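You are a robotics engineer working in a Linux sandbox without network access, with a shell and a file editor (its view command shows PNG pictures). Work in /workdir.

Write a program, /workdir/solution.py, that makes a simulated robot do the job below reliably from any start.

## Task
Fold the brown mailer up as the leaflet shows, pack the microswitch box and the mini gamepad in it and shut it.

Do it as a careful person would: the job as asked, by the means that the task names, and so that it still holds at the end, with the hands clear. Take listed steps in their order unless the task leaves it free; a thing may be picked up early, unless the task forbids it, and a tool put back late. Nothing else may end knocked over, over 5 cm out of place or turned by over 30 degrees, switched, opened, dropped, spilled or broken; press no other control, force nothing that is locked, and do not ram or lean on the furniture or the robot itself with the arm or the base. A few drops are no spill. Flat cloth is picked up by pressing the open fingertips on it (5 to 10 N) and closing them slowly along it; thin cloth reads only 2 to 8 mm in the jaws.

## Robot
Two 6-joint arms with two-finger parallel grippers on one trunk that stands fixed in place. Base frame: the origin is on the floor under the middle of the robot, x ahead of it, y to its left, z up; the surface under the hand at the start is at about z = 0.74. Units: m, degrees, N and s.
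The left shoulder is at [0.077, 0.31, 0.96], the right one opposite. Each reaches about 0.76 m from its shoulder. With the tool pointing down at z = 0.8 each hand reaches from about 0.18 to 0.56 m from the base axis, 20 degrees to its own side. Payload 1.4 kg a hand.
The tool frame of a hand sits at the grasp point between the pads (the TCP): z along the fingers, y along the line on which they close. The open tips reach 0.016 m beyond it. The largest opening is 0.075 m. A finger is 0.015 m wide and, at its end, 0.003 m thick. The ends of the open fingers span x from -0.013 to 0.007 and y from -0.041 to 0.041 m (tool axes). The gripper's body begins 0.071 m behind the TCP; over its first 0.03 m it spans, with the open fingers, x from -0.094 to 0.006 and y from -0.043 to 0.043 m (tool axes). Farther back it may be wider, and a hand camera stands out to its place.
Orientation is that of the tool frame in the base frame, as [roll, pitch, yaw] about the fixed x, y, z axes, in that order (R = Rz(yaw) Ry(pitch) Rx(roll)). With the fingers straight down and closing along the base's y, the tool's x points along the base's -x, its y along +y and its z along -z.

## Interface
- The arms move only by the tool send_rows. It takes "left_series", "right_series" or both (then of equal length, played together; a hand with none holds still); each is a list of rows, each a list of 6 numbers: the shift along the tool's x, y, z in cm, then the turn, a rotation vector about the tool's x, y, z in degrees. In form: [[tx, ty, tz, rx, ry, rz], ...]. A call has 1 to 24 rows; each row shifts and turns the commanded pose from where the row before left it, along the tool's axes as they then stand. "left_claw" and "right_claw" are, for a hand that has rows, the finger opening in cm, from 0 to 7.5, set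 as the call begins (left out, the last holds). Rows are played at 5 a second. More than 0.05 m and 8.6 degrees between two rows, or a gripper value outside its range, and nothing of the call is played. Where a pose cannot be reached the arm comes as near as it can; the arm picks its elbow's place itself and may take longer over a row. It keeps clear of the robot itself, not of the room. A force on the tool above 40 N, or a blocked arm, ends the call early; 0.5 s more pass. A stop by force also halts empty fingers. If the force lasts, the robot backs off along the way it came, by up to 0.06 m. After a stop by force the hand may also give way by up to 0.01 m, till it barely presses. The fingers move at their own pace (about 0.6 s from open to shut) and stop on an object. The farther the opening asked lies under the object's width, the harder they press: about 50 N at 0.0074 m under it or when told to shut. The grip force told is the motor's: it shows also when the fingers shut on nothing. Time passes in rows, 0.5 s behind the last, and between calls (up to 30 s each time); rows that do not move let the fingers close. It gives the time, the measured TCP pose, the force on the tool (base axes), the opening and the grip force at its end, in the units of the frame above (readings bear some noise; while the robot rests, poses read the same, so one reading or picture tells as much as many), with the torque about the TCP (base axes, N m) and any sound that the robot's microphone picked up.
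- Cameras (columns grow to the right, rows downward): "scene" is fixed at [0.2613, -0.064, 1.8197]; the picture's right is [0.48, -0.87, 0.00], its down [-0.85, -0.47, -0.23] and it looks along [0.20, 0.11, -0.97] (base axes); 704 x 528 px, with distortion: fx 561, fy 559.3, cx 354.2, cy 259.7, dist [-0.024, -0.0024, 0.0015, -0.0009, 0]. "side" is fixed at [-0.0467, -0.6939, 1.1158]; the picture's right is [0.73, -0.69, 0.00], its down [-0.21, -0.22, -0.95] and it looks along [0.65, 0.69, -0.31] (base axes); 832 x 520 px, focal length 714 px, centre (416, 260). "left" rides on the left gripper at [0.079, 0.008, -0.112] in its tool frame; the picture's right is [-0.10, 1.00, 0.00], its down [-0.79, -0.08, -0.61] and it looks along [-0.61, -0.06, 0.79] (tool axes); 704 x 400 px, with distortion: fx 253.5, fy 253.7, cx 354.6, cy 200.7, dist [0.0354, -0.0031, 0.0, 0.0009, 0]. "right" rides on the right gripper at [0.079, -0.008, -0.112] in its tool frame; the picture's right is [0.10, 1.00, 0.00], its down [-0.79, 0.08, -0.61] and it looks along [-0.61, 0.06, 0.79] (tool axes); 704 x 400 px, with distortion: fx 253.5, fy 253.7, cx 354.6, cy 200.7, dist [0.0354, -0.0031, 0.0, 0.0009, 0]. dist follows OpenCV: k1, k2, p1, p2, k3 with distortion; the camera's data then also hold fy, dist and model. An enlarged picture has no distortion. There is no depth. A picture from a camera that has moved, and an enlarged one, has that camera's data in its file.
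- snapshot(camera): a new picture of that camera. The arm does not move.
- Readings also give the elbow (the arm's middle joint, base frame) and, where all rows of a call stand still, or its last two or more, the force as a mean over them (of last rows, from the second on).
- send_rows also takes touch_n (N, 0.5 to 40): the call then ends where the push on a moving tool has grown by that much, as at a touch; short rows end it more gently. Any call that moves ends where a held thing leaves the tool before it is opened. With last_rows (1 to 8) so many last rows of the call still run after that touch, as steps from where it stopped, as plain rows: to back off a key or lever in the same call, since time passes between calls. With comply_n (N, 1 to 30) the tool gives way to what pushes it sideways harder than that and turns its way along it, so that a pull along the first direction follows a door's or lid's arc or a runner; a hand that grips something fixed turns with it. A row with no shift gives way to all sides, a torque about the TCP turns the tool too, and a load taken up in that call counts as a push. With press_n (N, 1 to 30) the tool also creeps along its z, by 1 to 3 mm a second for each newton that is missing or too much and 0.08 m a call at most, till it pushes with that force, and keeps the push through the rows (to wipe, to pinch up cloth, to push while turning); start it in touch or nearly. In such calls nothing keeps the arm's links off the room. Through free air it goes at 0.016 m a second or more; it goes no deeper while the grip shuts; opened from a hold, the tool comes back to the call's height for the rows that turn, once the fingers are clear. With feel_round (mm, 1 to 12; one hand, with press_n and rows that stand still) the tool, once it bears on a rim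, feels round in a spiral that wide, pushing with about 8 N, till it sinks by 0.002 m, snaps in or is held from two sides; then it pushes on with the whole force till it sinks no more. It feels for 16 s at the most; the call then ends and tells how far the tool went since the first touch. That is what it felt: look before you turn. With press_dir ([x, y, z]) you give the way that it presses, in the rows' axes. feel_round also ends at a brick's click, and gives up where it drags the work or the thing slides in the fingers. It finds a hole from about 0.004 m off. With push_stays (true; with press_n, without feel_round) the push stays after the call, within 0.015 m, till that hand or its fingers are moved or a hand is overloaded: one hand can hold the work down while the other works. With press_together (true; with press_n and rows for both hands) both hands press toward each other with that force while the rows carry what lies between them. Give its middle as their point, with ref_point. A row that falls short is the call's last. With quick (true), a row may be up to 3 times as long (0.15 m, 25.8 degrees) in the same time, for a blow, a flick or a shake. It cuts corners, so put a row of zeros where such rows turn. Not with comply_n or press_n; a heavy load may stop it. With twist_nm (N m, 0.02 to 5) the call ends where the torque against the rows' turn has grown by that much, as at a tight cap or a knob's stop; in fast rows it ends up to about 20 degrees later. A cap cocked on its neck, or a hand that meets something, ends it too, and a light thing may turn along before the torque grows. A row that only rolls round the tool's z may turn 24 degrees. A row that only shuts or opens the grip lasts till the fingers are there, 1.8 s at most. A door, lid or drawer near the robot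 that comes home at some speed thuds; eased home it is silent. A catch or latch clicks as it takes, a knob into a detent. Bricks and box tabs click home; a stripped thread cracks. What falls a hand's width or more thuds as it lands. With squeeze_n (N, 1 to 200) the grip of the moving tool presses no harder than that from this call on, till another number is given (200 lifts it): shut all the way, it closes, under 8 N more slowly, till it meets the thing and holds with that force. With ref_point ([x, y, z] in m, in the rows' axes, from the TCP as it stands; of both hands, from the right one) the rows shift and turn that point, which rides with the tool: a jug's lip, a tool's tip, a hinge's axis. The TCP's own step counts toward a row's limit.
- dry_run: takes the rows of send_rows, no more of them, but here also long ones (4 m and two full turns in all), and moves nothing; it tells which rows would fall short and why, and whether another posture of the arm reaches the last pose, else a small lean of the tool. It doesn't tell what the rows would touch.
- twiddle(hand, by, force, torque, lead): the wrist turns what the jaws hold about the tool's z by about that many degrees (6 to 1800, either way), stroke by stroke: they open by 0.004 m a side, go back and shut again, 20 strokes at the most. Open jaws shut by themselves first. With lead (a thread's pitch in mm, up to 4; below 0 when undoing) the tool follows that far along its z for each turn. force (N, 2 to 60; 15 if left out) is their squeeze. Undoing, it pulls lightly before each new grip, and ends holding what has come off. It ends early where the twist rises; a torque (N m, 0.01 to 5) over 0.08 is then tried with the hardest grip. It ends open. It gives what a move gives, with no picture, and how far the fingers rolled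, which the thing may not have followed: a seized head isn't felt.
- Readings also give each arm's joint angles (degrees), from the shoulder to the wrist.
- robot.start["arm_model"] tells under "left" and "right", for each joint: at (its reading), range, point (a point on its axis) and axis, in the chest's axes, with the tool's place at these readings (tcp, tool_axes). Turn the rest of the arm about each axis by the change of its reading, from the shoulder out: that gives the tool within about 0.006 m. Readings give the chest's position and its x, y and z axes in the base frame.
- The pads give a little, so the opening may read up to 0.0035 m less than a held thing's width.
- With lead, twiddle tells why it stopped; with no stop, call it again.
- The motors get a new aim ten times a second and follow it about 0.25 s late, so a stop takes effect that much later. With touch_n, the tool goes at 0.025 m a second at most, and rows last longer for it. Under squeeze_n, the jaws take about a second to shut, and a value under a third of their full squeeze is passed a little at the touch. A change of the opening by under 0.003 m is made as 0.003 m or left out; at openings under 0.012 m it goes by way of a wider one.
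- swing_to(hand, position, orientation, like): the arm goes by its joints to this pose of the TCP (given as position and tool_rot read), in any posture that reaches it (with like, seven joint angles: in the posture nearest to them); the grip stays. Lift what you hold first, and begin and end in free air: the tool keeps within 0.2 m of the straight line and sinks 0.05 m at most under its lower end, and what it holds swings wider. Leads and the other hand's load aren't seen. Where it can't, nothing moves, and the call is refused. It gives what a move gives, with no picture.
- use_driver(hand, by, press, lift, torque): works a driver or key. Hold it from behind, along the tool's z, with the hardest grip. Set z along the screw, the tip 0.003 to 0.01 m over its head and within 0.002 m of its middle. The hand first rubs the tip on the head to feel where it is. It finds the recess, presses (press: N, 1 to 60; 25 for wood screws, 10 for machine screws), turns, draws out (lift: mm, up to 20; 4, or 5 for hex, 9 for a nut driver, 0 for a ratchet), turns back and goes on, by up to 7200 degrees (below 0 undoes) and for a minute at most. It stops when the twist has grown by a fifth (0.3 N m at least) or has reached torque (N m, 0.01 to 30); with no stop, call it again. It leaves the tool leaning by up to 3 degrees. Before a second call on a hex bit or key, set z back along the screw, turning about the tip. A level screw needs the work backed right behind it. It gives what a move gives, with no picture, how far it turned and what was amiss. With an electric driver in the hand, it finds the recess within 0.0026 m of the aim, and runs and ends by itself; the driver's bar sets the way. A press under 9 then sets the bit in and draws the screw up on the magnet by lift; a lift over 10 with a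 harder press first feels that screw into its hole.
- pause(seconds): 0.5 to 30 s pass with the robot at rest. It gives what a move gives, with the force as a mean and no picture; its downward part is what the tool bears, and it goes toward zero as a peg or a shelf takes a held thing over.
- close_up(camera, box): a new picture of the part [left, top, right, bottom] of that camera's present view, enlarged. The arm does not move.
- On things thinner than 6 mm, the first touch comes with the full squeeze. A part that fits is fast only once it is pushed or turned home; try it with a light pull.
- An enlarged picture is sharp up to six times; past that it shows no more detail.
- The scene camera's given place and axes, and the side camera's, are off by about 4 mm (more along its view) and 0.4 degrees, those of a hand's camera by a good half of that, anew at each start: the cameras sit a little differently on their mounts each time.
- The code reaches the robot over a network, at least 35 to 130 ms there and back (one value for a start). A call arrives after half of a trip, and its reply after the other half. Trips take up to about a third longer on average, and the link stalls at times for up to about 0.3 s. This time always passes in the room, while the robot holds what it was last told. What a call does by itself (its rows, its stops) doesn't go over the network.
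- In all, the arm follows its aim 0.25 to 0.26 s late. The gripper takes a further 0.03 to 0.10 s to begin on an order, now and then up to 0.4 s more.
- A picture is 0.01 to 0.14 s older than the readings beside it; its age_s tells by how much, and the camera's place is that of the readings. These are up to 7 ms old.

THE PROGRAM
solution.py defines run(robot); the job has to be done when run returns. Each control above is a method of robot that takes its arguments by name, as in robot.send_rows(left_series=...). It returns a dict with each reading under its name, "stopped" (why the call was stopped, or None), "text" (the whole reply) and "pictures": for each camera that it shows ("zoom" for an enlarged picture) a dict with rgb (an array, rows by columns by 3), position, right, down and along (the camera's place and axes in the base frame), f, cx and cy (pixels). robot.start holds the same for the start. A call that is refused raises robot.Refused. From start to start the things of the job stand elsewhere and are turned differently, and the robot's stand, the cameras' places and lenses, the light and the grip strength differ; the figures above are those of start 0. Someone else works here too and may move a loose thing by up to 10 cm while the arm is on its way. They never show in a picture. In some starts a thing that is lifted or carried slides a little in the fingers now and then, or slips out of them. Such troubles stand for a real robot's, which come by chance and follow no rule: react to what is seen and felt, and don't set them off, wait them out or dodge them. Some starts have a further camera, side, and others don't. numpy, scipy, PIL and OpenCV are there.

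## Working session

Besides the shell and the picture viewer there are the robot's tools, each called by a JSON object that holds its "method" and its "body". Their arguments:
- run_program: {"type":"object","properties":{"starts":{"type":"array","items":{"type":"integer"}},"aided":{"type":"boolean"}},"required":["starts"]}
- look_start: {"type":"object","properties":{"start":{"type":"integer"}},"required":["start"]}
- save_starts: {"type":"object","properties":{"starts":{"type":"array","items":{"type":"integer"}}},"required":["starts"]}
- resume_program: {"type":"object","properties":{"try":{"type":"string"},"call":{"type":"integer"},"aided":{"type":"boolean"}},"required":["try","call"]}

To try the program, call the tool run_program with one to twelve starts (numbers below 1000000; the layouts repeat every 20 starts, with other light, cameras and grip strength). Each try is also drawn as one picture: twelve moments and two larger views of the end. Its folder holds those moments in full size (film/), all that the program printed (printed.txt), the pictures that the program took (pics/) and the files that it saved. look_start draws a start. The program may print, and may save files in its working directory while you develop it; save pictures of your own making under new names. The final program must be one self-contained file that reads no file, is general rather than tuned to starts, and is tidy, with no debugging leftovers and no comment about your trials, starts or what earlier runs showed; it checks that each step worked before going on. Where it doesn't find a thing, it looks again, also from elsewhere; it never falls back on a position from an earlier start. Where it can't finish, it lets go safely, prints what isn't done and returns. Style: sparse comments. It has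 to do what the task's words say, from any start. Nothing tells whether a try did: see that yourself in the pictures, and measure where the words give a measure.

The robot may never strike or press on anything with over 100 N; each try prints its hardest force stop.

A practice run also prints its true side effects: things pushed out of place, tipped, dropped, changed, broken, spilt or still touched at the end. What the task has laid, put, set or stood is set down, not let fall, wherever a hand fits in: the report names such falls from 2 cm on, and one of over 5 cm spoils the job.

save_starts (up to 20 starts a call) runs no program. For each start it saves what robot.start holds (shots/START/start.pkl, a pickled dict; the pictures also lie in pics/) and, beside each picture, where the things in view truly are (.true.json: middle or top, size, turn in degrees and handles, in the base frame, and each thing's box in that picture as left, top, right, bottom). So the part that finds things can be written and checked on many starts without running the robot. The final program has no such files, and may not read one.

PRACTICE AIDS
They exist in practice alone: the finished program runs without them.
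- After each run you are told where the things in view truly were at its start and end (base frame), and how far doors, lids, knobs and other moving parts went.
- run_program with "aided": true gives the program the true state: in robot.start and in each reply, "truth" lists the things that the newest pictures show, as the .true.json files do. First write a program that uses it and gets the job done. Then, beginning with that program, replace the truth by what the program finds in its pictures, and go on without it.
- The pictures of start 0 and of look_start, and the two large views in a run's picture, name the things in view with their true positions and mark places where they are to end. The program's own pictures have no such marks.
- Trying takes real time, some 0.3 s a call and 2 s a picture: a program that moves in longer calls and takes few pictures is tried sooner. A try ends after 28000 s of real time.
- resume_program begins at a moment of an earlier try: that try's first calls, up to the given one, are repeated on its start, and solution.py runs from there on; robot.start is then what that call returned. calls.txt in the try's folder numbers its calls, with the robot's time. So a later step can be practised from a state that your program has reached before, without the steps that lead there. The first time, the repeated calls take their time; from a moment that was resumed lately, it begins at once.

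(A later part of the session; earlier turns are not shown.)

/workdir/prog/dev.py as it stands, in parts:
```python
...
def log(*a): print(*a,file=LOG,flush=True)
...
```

```bash
cd /workdir; cat > brief.sh <<'E'
# brief.sh n: only the unusual lines of the last n runs
for d in $(ls -d runs/* | tail -${1:-1}); do echo "## $d"; grep -E '^(VIS|MISHAP|ERR|end|shift|edge)|\*[0-9]|>> [^h]|pinch_ears \(.*front' $d/log.txt | cut -c1-200 | sed -E "s/^== //; s/\('counted', [0-9]+\), //; s/the commanded pose is now the measured one//; s/ hand out of reach, approached as far as the arm can//" | head -${2:-14} | tr '\n' ';'; echo; done
E
sh brief.sh 10
```

```text
## runs/093_start61
shift [-2.6  0.1  0.1];edge 280.0 ;VIS! 111 drag (335 0 -82) q-0.06 e(-16 -1 0) ;MISHAP the mailer does not look as it should [('drag', 1051), ('look', 903)];   >> right: row 1 (row 1: the arm would meet the robot's body; short by 0.011 m and 0.0 degrees);MISHAP an arm was stopped on its way [('crease_back', 1103), ('go', 845)];192 crease_back*2 t259 ;  see 281 pinch_ears (419 -1 -90) back=89 front=88 q0.19 e(1 0 0) back/89 front/88;end back=91 front=89 LBE=90 LFE=89 LI=97 LO=90 LT=82 LW=101 lid=92 RBE=90 RFE=89 RI=99 RO=90 RT=81 RW=101 tuck=88 |382 -6 -83;
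## runs/093_start63
shift [-1.5 -0.2 -0.1];edge 144.0 138.0;  see 208 pinch_ears (421 -2 -90) back=87 front=88 q0.22 e(-1 0 0) back/88 front/88;   >> stopped in row 2 (right hand): the held thing left the tool; ;end back=91 front=89 LBE=90 LFE=90 LI=96 LO=90 LT=83 LW=102 lid=92 RBE=90 RFE=89 RI=96 RO=90 RT=83 RW=100 tuck=88 |391 -5 -85;
## runs/093_start65
shift [-1.8  0.1 -0.1];edge 236.0 ;  see 206 pinch_ears (421 0 -90) back=88 front=89 q0.11 e(0 -1 0) back/89 front/89;   >> stopped in row 7 (right hand): the held thing left the tool; ;end back=91 front=89 LBE=90 LFE=89 LI=99 LO=90 LT=80 LW=102 lid=92 RBE=90 RFE=89 RI=98 RO=90 RT=81 RW=100 tuck=88 |392 -5 -88;
## runs/093_start67
shift [-1.5  0.2  0.1];edge 234.0 ;  see 195 pinch_ears (419 -5 -90) back=87 front=89 q0.24 e(0 -1 0) back/88 front/89;MISHAP the fingers came down on the mini gamepad [('pack', 1404), ('pick', 1345)];379 pack*2 t556 ;end back=91 front=89 LBE=90 LFE=90 LI=101 LO=90 LT=78 LW=100 lid=92 RBE=90 RFE=89 RI=99 RO=90 RT=80 RW=101 tuck=88 |387 -7 -83;
## runs/093_start68
shift [-0.2 -0.7  0.1];edge 188.0 ;  see 199 pinch_ears (417 -3 -90) back=88 front=89 q0.07 e(0 -1 0) back/88 front/89;MISHAP the microswitch box is not in the hand [('pack', 1404), ('pick', 1348)];347 pack*2 t511 ;end back=91 front=89 LBE=90 LFE=89 LI=99 LO=90 LT=80 LW=102 lid=92 RBE=90 RFE=89 RI=98 RO=90 RT=81 RW=100 tuck=88 |394 -3 -83;
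## runs/093_start69
shift [-2.1 -0.2  0. ];edge 182.0 ;  see 205 pinch_ears (418 -5 -91) back=89 front=89 q0.06 e(0 1 0) back/88 front/89;end back=91 front=89 LBE=90 LFE=89 LI=97 LO=90 LT=83 LW=102 lid=92 RBE=90 RFE=89 RI=97 RO=90 RT=82 RW=102 tuck=88 |386 -7 -77;
## runs/093_start72
shift [-1.3  1.   0. ];edge 280.0 ;120 drag*3 t134  |424 7 -84;VIS! 150 drag (378 4 -84) q0.09 e(-7 -1 0) ;VIS! 156 drag (345 3 -85) q0.05 e(-10 2 0) ;  see 267 pinch_ears (418 0 -91) back=88 front=89 q0.12 e(0 0 0) back/88 front/89;   >> left: row 3 (row 3: joint 6 at its end (1 is at the shoulder); short by 0.006 m and 3.0 degrees);   >> left: row 1 (row 1: joint 6 at its end (1 is at the shoulder); short by 0.002 m and 3.0 degrees);MISHAP an arm was stopped on its way [('pack', 1422), ('fly', 849)];   >> left: row 1 (row 1: joint 6 at its end (1 is at the shoulder); short by 0.006 m and 4.0 degrees);   >> left: row 1 (row 1: joint 6 at its end (1 is at the shoulder); short by 0.001 m and 3.0 degrees);MISHAP an arm was stopped on its way [('pack', 1404), ('pick', 1334)];   >> left: row 1 (row 1: joint 6 at its end (1 is at the shoulder); short by 0.006 m and 4.0 degrees);483 pack*3 t690 ;
## runs/093_start73
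shift [-1.2  0.8 -0.2];edge 182.0 ;  see 197 pinch_ears (418 -4 -91) back=87 front=89 q0.04 e(0 0 0) back/87 front/88;MISHAP the right hand cannot reach its place [('lower_lid', 1469), ('fly', 849)];MISHAP the right hand cannot reach its place [('lower_lid', 1469), ('fly', 849)];MISHAP the right hand cannot reach its place [('lower_lid', 1469), ('fly', 849)];MISHAP the right hand cannot reach its place [('lower_lid', 1469), ('fly', 849)];MISHAP the right hand cannot reach its place [('lower_lid', 1469), ('fly', 849)];MISHAP the right hand cannot reach its place [('lower_lid', 1469), ('fly', 849)];ERR Failed('the right hand cannot reach its place') [('<lambda>', 1790), ('carry_out', 1670), ('close', 1658), ('bring', 968), ('insist', 1786), ('insist', 965)];end back=89 front=90 LBE=90 LFE=90 LI=100 LO=90 LT=79 LW=103 lid=-1 RBE=89 RFE=89 RI=98 RO=90 RT=81 RW=102 |402 2 -89;
## runs/093_start74
shift [-1.4 -1.   0. ];edge 116.0 ;  see 202 pinch_ears (419 -4 -90) back=86 front=88 q0.08 e(2 0 0) back/86 front/87;MISHAP the fingers came down on the microswitch box [('pack', 1404), ('pick', 1345)];342 pack*2 t524 ;end back=91 front=89 LBE=90 LFE=90 LI=101 LO=90 LT=78 LW=102 lid=92 RBE=90 RFE=89 RI=99 RO=90 RT=80 RW=102 tuck=88 |391 -2 -84;
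## runs/093_start78
shift [-1.4  0.5 -0.2];edge 234.0 ;92 tip_base*2 t130 ;  see 211 pinch_ears (421 -4 -90) back=88 front=88 q0.13 e(1 0 0) back/88 front/88;   >> stopped in row 6 (right hand): the held thing left the tool; ;end back=91 front=89 LBE=90 LFE=90 LI=100 LO=90 LT=80 LW=100 lid=92 RBE=90 RFE=89 RI=96 RO=90 RT=83 RW=101 tuck=88 |390 -6 -85;
```

```bash
cd /workdir && ls && wc -l prog/*.py && ls runs | tail -20
```

```text
brief.sh
dev
mk.py
mk.sh
pics
prog
rec.pkl
runs
shots
show.sh
solution.py
src
start0
tmp
  343 prog/1_rig.py
  103 prog/2_model.py
  354 prog/3_vision.py
  162 prog/4_hands.py
  724 prog/5_job.py
   32 prog/aided.py
   73 prog/dev.py
    6 prog/x.py
 1797 total
089_start42
089_start50
089_start51
089_start52
089_start53
089_start56
089_start59
090_start51
091_start51
092_start51
093_start61
093_start63
093_start65
093_start67
093_start68
093_start69
093_start72
093_start73
093_start74
093_start78
```

```bash
cd /workdir && cat prog/1_rig.py prog/2_model.py
```

```text
"""Fold the mailer, pack the microswitch box and the gamepad in it, and shut it.

Units are mm, degrees and N. The mailer's frame lies on the table under the middle of
its base, with x to the right and y toward the lid; its pose is (x, y, yaw).
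"""
import re
from collections import namedtuple
from contextlib import suppress
from itertools import cycle

import cv2
import numpy as np
from scipy.optimize import least_squares
from scipy.spatial.transform import Rotation

TABLE = 740
SQUARE = -90
HANDS = ('left', 'right')
SIDE = {'left': -1, 'right': 1}
OTHER = {'left': 'right', 'right': 'left'}
TIP = np.array([0., 0, 16])
ZERO = np.zeros(3)
DOWN = np.diag([-1., 1, -1])
CELL = 2
PLAN_X, PLAN_Y = np.arange(100., 720, CELL), np.arange(-620., 620, CELL)

Command = namedtuple('Command', 'position R margin')


class Failed(Exception):
    pass


def turn(vector):
    """Rotation matrix of a rotation vector."""
    return cv2.Rodrigues(np.radians(np.asarray(vector, float)))[0]


def turn_of(R):
    return Rotation.from_matrix(R).as_rotvec(degrees=True)


def about_x(angle):
    return turn([angle, 0, 0])


def about_z(angle):
    return turn([0, 0, angle])


def polar(angle):
    return np.array([np.cos(np.radians(angle)), np.sin(np.radians(angle))])


def bearing(vector):
    return np.degrees(np.arctan2(vector[1], vector[0]))


def wrap(angle, period=360):
    return (angle + period / 2) % period - period / 2


def unit(vector):
    return vector / (np.linalg.norm(vector, axis=-1, keepdims=True) + 1e-9)


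def ramp(value, low, high):
    return np.clip((value - low) / (high - low), 0, 1)


def sample(image, uv):
    uv = np.asarray(uv, 'f4')
    return cv2.remap(image, uv[..., 0].copy(), uv[..., 1].copy(), cv2.INTER_LINEAR, borderMode=cv2.BORDER_REPLICATE)


def plan_points(height):
    """A grid over the table, with x down its rows."""
    return np.dstack(np.meshgrid(PLAN_X, PLAN_Y, [TABLE + height], indexing='ij'))


def tool(heading, toward=0, lean=0):
    """Fingers down, gripper body toward `heading`, tips leaning toward `toward` (degrees left of +y)."""
    way = about_z(toward) @ [0, 1, 0]
    return turn(np.cross([0, 0, -1], way) * lean) @ about_z(heading + 90) @ DOWN


def jaw(R, width, side, x=0, z=16):
    """A point of the tool on that finger which lies toward `side`."""
    return np.array([x, np.sign(R[:, 1] @ side) * width / 2, z])


class Arm:
    """Kinematics of one arm, and how its true pose differs from its readings."""
    JOINTS = [0, 1, 3, 4, 5, 6]
    # degrees per N m: what the servos yield, and what bends beyond the encoders
    SERVO = np.degrees(1 / np.array([80, 80, 80, 11, 11, 11.]))
    FLEX = np.array([.04, .04, .04, .8, .9, .6])
    MOST_STRAIN = 9.5
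    # joint offsets, camera mount (shift, turn), arm mount (shift, turn)
    SPREAD = np.repeat([.8, 3, 2, .25, 15, .6], 3)

    def __init__(self, model, chest):
        self.at, self.limits, points, axes = (np.array(model[key], float)[self.JOINTS]
                                              for key in ('at', 'range', 'point', 'axis'))
        self.points, self.axes = 1e3 * (points + chest), unit(axes)
        self.tcp = 1e3 * (np.array(model['tcp']) + chest)
        u, _, v = np.linalg.svd(np.array(model['tool_axes']).T)
        self.R = u @ v
        self.error = np.zeros(18)
        self.home = self.inverse(np.array([400, self.points[0, 1], 800]), DOWN)[0]

    def forward(self, q):
        R, t, points, axes = np.eye(3), ZERO, [], []
        for point, axis, angle in zip(self.points, self.axes, q - self.at):
            points.append(R @ point + t)
            axes.append(R @ axis)
            Q = turn(axis * angle)
            R, t = R @ Q, t + R @ (point - Q @ point)
        return R @ self.tcp + t, R @ self.R, np.array(points), np.array(axes)

    def inverse(self, p, R):
        """Joint angles for a pose, and their distance from the limits (negative if out of reach)."""
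        side = -np.sign(self.points[0, 1])
        swing = bearing(p - 190 * R[:, 2] - self.points[0])
        roll = wrap(swing - bearing(-R[:, 0]))
        q = np.array([side * swing, 35, 90, 40, 90, np.clip(side * roll, -100, 100)])
        for _ in range(40):
            a, A, points, axes = self.forward(q)
            miss = np.r_[p - a, 200 * np.radians(turn_of(R @ A.T))]
            if np.linalg.norm(miss) < .1:
                return q, np.abs(q[:, None] - self.limits).min()
            J = np.vstack([np.cross(axes, a - points).T, 200 * axes.T])
            step = np.degrees(np.linalg.solve(J.T @ J + 20 * np.eye(6), J.T @ miss))
            q = np.clip(q + step * min(1, 25 / np.abs(step).max()), *self.limits.T)
        return q, -np.linalg.norm(miss)

    def sag(self, q):
        p, R, points, axes = self.forward(q)
        weights = [(1, 10, points[2]), (2, 10, points[2:4].mean(0)), (3, 4.5, points[4]),
                   (4, 4, points[5]), (5, 7, p - R @ [20, 0, 130])]
        torque = sum(-w * np.cross(axes, at - points)[:, 2] * (np.arange(6) <= k) for k, w, at in weights)
        return self.FLEX * (torque / 1e3 - [0, 9, 5, .3, 0, 0])

    def true_pose(self, q, error=None, sag=None):
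        e = self.error if error is None else error
        p, R = self.forward(q + e[:6] + (self.sag(q) if sag is None else sag))[:2]
        Q = turn(e[15:])
        return self.points[0] + Q @ (p - self.points[0]) + e[12:15], Q @ R

    def home_miss(self, error):
        """How far from its reading these errors put the hand in the middle of its range, where it is off by little."""
        return self.true_pose(self.home, error)[0] - self.forward(self.home)[0]

    def command(self, point, R, force=ZERO, at=TIP):
        """The pose to command so that the tool's point `at` truly lies on `point` and pushes with `force`."""
        Q = turn(self.error[15:]).T
        point = self.points[0] + Q @ (point - self.error[12:15] - self.points[0])
        q, margin = self.inverse(point - Q @ R @ at, Q @ R)
        _, _, points, axes = self.forward(q)
        strain = np.cross(axes, point - points) @ force / 1e3 * (self.SERVO + self.FLEX)
        q = q - self.error[:6] - self.sag(q) + strain * min(1, self.MOST_STRAIN / (np.abs(strain).max() + 1e-9))
        if margin >= 0:
            margin = min((q - self.limits[:, 0]).min(), (self.limits[:, 1] - q).min())
        return Command(*self.forward(q)[:2], margin)


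class Camera:
    """One picture, with the lens and the pose that it was taken with."""

    def __init__(self, name, data):
        self.name, self.rgb = name, np.asarray(data['rgb'])
        self.position = 1e3 * np.array(data['position'], float)
        self.axes = np.column_stack([data['right'], data['down'], data['along']])
        self.focal = np.array([data['f'], data.get('fy') or data['f']])
        self.centre = np.array([data['cx'], data['cy']])
        self.dist = np.zeros(5) if data.get('dist') is None else np.array(data['dist'], float)
        self.size = np.array(self.rgb.shape[1::-1])

    def table_colour(self):
        points = plan_points(0)[100:240:3, 85:-85:3]
        colours = sample(self.rgb, self.project(points))[self.sees(points)].astype(float)
        colours = colours[colours.sum(1) > .6 * np.percentile(colours.sum(1), 70)]
        warmth = (colours[:, 0] - colours[:, 2]) / colours.sum(1)
        return np.median(colours[warmth <= np.median(warmth)], 0)

    def classify(self, table):
        """Sort the pixels by their colour relative to the table's."""
        r, g, b = cv2.split(cv2.GaussianBlur((self.rgb / table).astype('f4'), (0, 0), .7))
        total = r + g + b + .2
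        self.light, self.brown = np.log(total / 3.2), (r - b) / total
        self.yellow, self.blue = ramp((g - b) / total, .16, .21), ramp(self.brown, -.04, -.09)
        warm = ramp(self.brown, .06, .11)
        self.card, self.dark = warm * (1 - self.yellow), (1 - warm) * ramp(self.light, -.6, -.85)

    def posed(self, position, axes):
        other = Camera.__new__(Camera)
        other.__dict__.update(self.__dict__, position=position, axes=axes)
        return other

    def nudged(self, error):
        return self.posed(self.position + error[:3], turn(error[3:]) @ self.axes)

    def depth(self, points):
        return (points - self.position) @ self.axes[:, 2]

    def sees(self, points):
        uv = self.project(points)
        return (self.depth(points) > 30) & (uv > 3).all(-1) & (uv < self.size - 4).all(-1)

    def project(self, points):
        d = (points - self.position) @ self.axes
        x, y = (np.clip(d[..., k] / np.maximum(d[..., 2], 1), -3, 3) for k in (0, 1))
        k1, k2, p1, p2, k3 = self.dist
        r = np.minimum(x * x + y * y, 4)
        bent = [x * k + 2 * p1 * x * y + p2 * (r + 2 * x * x), y * k + p1 * (r + 2 * y * y) + 2 * p2 * x * y]
        return np.stack(bent, -1) * self.focal + self.centre


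class Rig:
    """The robot, with moves and pictures in true coordinates."""

    def __init__(self, robot):
        self.robot = robot
        self.last = robot.start
        chest = np.array(self.last['chest position'])
        self.arms = {h: Arm(self.last['arm_model'][h], chest) for h in HANDS}
        self.aim = {h: self.reading(h) for h in HANDS}
        self.scene = Camera('scene', self.last['pictures']['scene'])
        self.scene_error = np.zeros(6)
        self.table_colours = {}
        self.clicks = 0

    def reading(self, hand):
        R = Rotation.from_euler('xyz', self.last[hand + '_tool_rot'], degrees=True).as_matrix()
        return Command(1e3 * np.array(self.last[hand + '_position']), R, 0)

    def joints(self, hand):
        return np.array(self.last[hand + '_joint angles'], float)[Arm.JOINTS]

    def bent_joints(self, hand):
        q = self.joints(hand)
        strain = np.clip(self.arms[hand].inverse(*self.aim[hand][:2])[0] - q, -15, 15)
        return q - strain * Arm.FLEX / Arm.SERVO

    def pose(self, hand):
        return self.arms[hand].true_pose(self.bent_joints(hand))

    def tip(self, hand, at=TIP):
        p, R = self.pose(hand)
        return p + R @ at

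    def width(self, hand):
        return 1e3 * self.last[hand + '_width']

    def rows(self, ways, step, swing):
        """Rows for each hand, and for each row the number of the waypoint that it leads to."""
        rows, leads_to = {h: [] for h in ways}, []
        now = {h: self.aim[h] for h in ways}
        for i in range(max(map(len, ways.values()))):
            goal = {h: way[min(i, len(way) - 1)] for h, way in ways.items()}
            shift = {h: goal[h].position - now[h].position for h in ways}
            spin = {h: turn_of(now[h].R.T @ goal[h].R) for h in ways}
            n = max(max(np.linalg.norm(shift[h]) / step, np.linalg.norm(spin[h]) / swing) for h in ways)
            n = max(1, int(np.ceil(n)))
            for h in ways:
                for k in range(n):
                    R = now[h].R @ turn(spin[h] * k / n)
                    rows[h].append([float(v) for v in (*(R.T @ shift[h] / n / 10), *(spin[h] / n))])
            leads_to += [i] * n
            now = goal
        return rows, leads_to

    def move(self, ways, step=35, swing=8, claws=None, **options):
        """Play each hand's list of commands, all hands together."""
        for hand, way in ways.items():
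            if any(command.margin < 0 for command in way):
                raise Failed(f'the {hand} hand cannot reach its place')
        rows, leads_to = self.rows(ways, step, swing)
        options.update({h + '_claw': mm / 10 for h, mm in (claws or {}).items()})
        for i in range(0, len(leads_to), 24):
            try:
                self.last = self.robot.send_rows(**{h + '_series': r[i:i + 24] for h, r in rows.items()}, **options)
            except self.robot.Refused as refusal:
                raise Failed(f'a move was refused: {refusal}')
            text = self.last['text']
            self.clicks += len(re.findall('heard:.*click', text))
            if self.last['stopped'] or 'out of reach' in text:
                self.aim.update({h: self.reading(h) for h in ways})
                lost = re.search(r'row (\d+).*left the tool', text)
                if not lost:
                    raise Failed('an arm was stopped on its way')
                done = leads_to[min(i + int(lost.group(1)), len(leads_to)) - 1]
                return self.move({h: way[min(done, len(way) - 1):] for h, way in ways.items()}, step, swing)
        self.aim.update({h: way[-1] for h, way in ways.items()})

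    def can(self, hand, *way):
        rows = {hand + '_series': self.rows({hand: way}, np.inf, np.inf)[0][hand]}
        return all(command.margin >= 0 for command in way) and 'fall short' not in self.robot.dry_run(**rows)['text']

    def settle(self, hand):
        """Command a hand to where it is, which ends its push and makes its aim known again."""
        self.aim[hand] = self.reading(hand)
        with suppress(self.robot.Refused):
            self.last = self.robot.swing_to(hand=hand, position=self.last[hand + '_position'],
                                            orientation=self.last[hand + '_tool_rot'], like=self.last[hand + '_joint angles'])

    def grip(self, hand, width, **options):
        self.move({hand: [self.aim[hand]] * 2}, claws={hand: width}, **options)

    def wait(self, seconds):
        self.last = self.robot.pause(seconds=seconds)

    def raw_picture(self, name, centre=None, span=None):
        """A camera's picture as reported; of the scene camera, enlarged to `span` around `centre` if given."""
        if centre is None:
            cam = Camera(name, self.robot.snapshot(camera=name)['pictures'][name])
        else:
            size = self.scene.size
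            half = size / 2 * min(1, span * self.scene.focal[0] / self.scene.depth(centre) / size[1])
            middle = np.clip(self.scene.project(centre), half, size - half)
            box = [int(v) for v in (*(middle - half), *(middle + half))]
            cam = Camera(name, self.robot.close_up(camera=name, box=box)['pictures']['zoom'])
        if name in HANDS:
            p, R, _ = self.reading(name)
            cam.mount = R.T @ (cam.position - p), R.T @ cam.axes
            cam.joints = self.bent_joints(name)
            cam.sag = self.arms[name].sag(cam.joints)
        if name not in self.table_colours:
            self.table_colours[name] = cam.table_colour()
        cam.classify(self.table_colours[name])
        return cam

    def corrected(self, cam, error=None):
        if cam.name not in HANDS:
            return cam.nudged(self.scene_error if error is None else error)
        arm = self.arms[cam.name]
        e = arm.error if error is None else error
        p, R = arm.true_pose(cam.joints, e, cam.sag)
        return cam.posed(p + R @ (cam.mount[0] + e[6:9]), R @ turn(e[9:12]) @ cam.mount[1])

    def picture(self, name, centre=None, span=None):
        return self.corrected(self.raw_picture(name, centre, span))
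def arc(x, y, radius, angles):
    return [tuple((x, y) + radius * polar(a)) for a in angles]


def mirrored(half):
    return half + [(-x, y) for x, y in half[::-1]]


Panel = namedtuple('Panel', 'parent pivot axis outline')
BACK, WALL_TOP, LID_END, TUCK_END = 51.5, 110.6, 209.8, 263.5
EAR_X, WING_X, INNER_X = 84.8, 76.7, 154.1


def blank():
    """The die-cut blank. Base and back wall both hinge on the table, as either may be the one that lies flat."""
    panels = {
        'base': (None, (0, BACK), (-1, 0), mirrored([(88.2, -BACK), (88.2, BACK)])),
        'front': ('base', (0, -BACK), (-1, 0),
                  mirrored(arc(0, -WALL_TOP, 11, (70, 35, 0)) + [(85.5, -WALL_TOP), (85.5, -BACK)])),
        'back': (None, (0, BACK), (1, 0), mirrored([(85.5, BACK), (85.5, WALL_TOP)])),
        'lid': ('back', (0, WALL_TOP), (1, 0), mirrored([(78, WALL_TOP), (78, LID_END)])),
        'tuck': ('lid', (0, LID_END), (1, 0), mirrored([(72, LID_END)] + arc(50, TUCK_END - 22, 22, (0, 30, 60, 90))))}
    ear = [(EAR_X, 55), (128.5, 55), (132.5, 59), (132.5, 93.5), (108, 107.5), (EAR_X, 107.5)]
    wing = [(WING_X, 113), (90, 116), (104, 126), (127, 156), (127, 187), (78, 203.5), (WING_X, 203.5)]
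    inner = [(INNER_X, 48.5), (211.5, 46), (211.5, 8), (214, 8)]
    for side, s in SIDE.items():
        for name, parent, outline in (
                ('front ear', 'front', [(x, -y) for x, y in ear]),
                ('back ear', 'back', ear),
                ('wing', 'lid', wing),
                ('outer', 'base', [(88.2, -53), (147.4, -53), (147.4, 53), (88.2, 53)]),
                ('top', f'{side} outer', [(147.4, -48.5), (INNER_X, -48.5), (INNER_X, 48.5), (147.4, 48.5)]),
                ('inner', f'{side} top', inner + [(x, -y) for x, y in inner[::-1]])):
            panels[f'{side} {name}'] = parent, (s * outline[0][0], 0), (0, -s), [(s * x, y) for x, y in outline]
    return {name: Panel(parent, np.array([*pivot, 1.5]), np.array([*axis, 0.]), np.array(outline, 'f4'))
            for name, (parent, pivot, axis, outline) in panels.items()}


PANELS = blank()


def fold(angles):
    """Each panel's turn and shift from the flat blank, for these hinge angles."""
    frames = {None: (np.eye(3), ZERO)}
    for name, panel in PANELS.items():
        Q, (R, t) = turn(panel.axis * angles.get(name, 0)), frames[panel.parent]
        frames[name] = R @ Q, t + R @ (panel.pivot - Q @ panel.pivot)
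    return frames


def on(name, angles, spot, z=1.5):
    R, t = fold(angles)[name]
    return R @ [*spot, z] + t


def placed(pose, points):
    return np.asarray(points, float) @ about_z(pose[2]).T + [pose[0], pose[1], TABLE]


class Touch(namedtuple('Touch', 'point R force at', defaults=(ZERO, TIP))):
    """The tool's point `at` on `point` of the mailer's frame, turned to R and pushing with `force`."""

    def beside(self, *shift):
        return Touch(np.add(self.point, shift), self.R, ZERO, self.at)

    def pushing(self, *force):
        return self._replace(force=np.array(force, float))

    def leaning_out(self, crease, angle):
        """The same hold on a wall that leans outward from its crease at y = `crease`."""
        Q, pivot = about_x(-np.sign(crease) * angle), np.array([0, crease, 1.5])
        return self._replace(point=pivot + Q @ (self.point - pivot), R=Q @ self.R)


def finger_skin():
    points = []
    for z in np.arange(16, -62, -2.):
        edge = np.interp(-z, [-16, 3, 22, 35, 48], [-6, -25, -45, -60, -94])
        thickness = np.interp(-z, [-16, 10, 45, 62], [2, 7, 23, 25])
        for x in np.linspace(edge, 6, int((6 - edge) / 3) + 2):
            points += [(x, 0, z), (x, thickness * np.interp(x, [-94, -40, 6], [.3, .8, 1]), z)]
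    return np.array(points)


FINGER = finger_skin()


def contact(name, angles, spot, R, moment=0, width=0, side=None):
    """Where the fingers, with their tip over `spot`, first meet a panel's outer face, and the push for a hinge moment."""
    panel, (Q, t) = PANELS[name], fold(angles)[name]
    signs = (1, -1) if side is None else (np.sign(R[:, 1] @ side),)
    skin = np.concatenate([(FINGER + [0, width / 2, 0]) * [1, s, 1] for s in signs])
    flat = (skin - TIP - [0, np.mean(signs) * width / 2, 0]) @ R.T @ Q + [*spot, 0]
    k = next(k for k in np.argsort(-flat[:, 2])
             if cv2.pointPolygonTest(panel.outline, flat[k, :2].tolist(), False) >= 0)
    lever = abs(np.cross(flat[k] - panel.pivot, panel.axis)[2])
    return Touch(Q @ [*flat[k, :2], 0] + t, R, Q[:, 2] * moment / max(lever, 15), skin[k])


def blend(table, u):
    """The row of a table for the value u of its first column."""
    first, *others = zip(*table)
    return [np.interp(u, first, column) for column in others]
```

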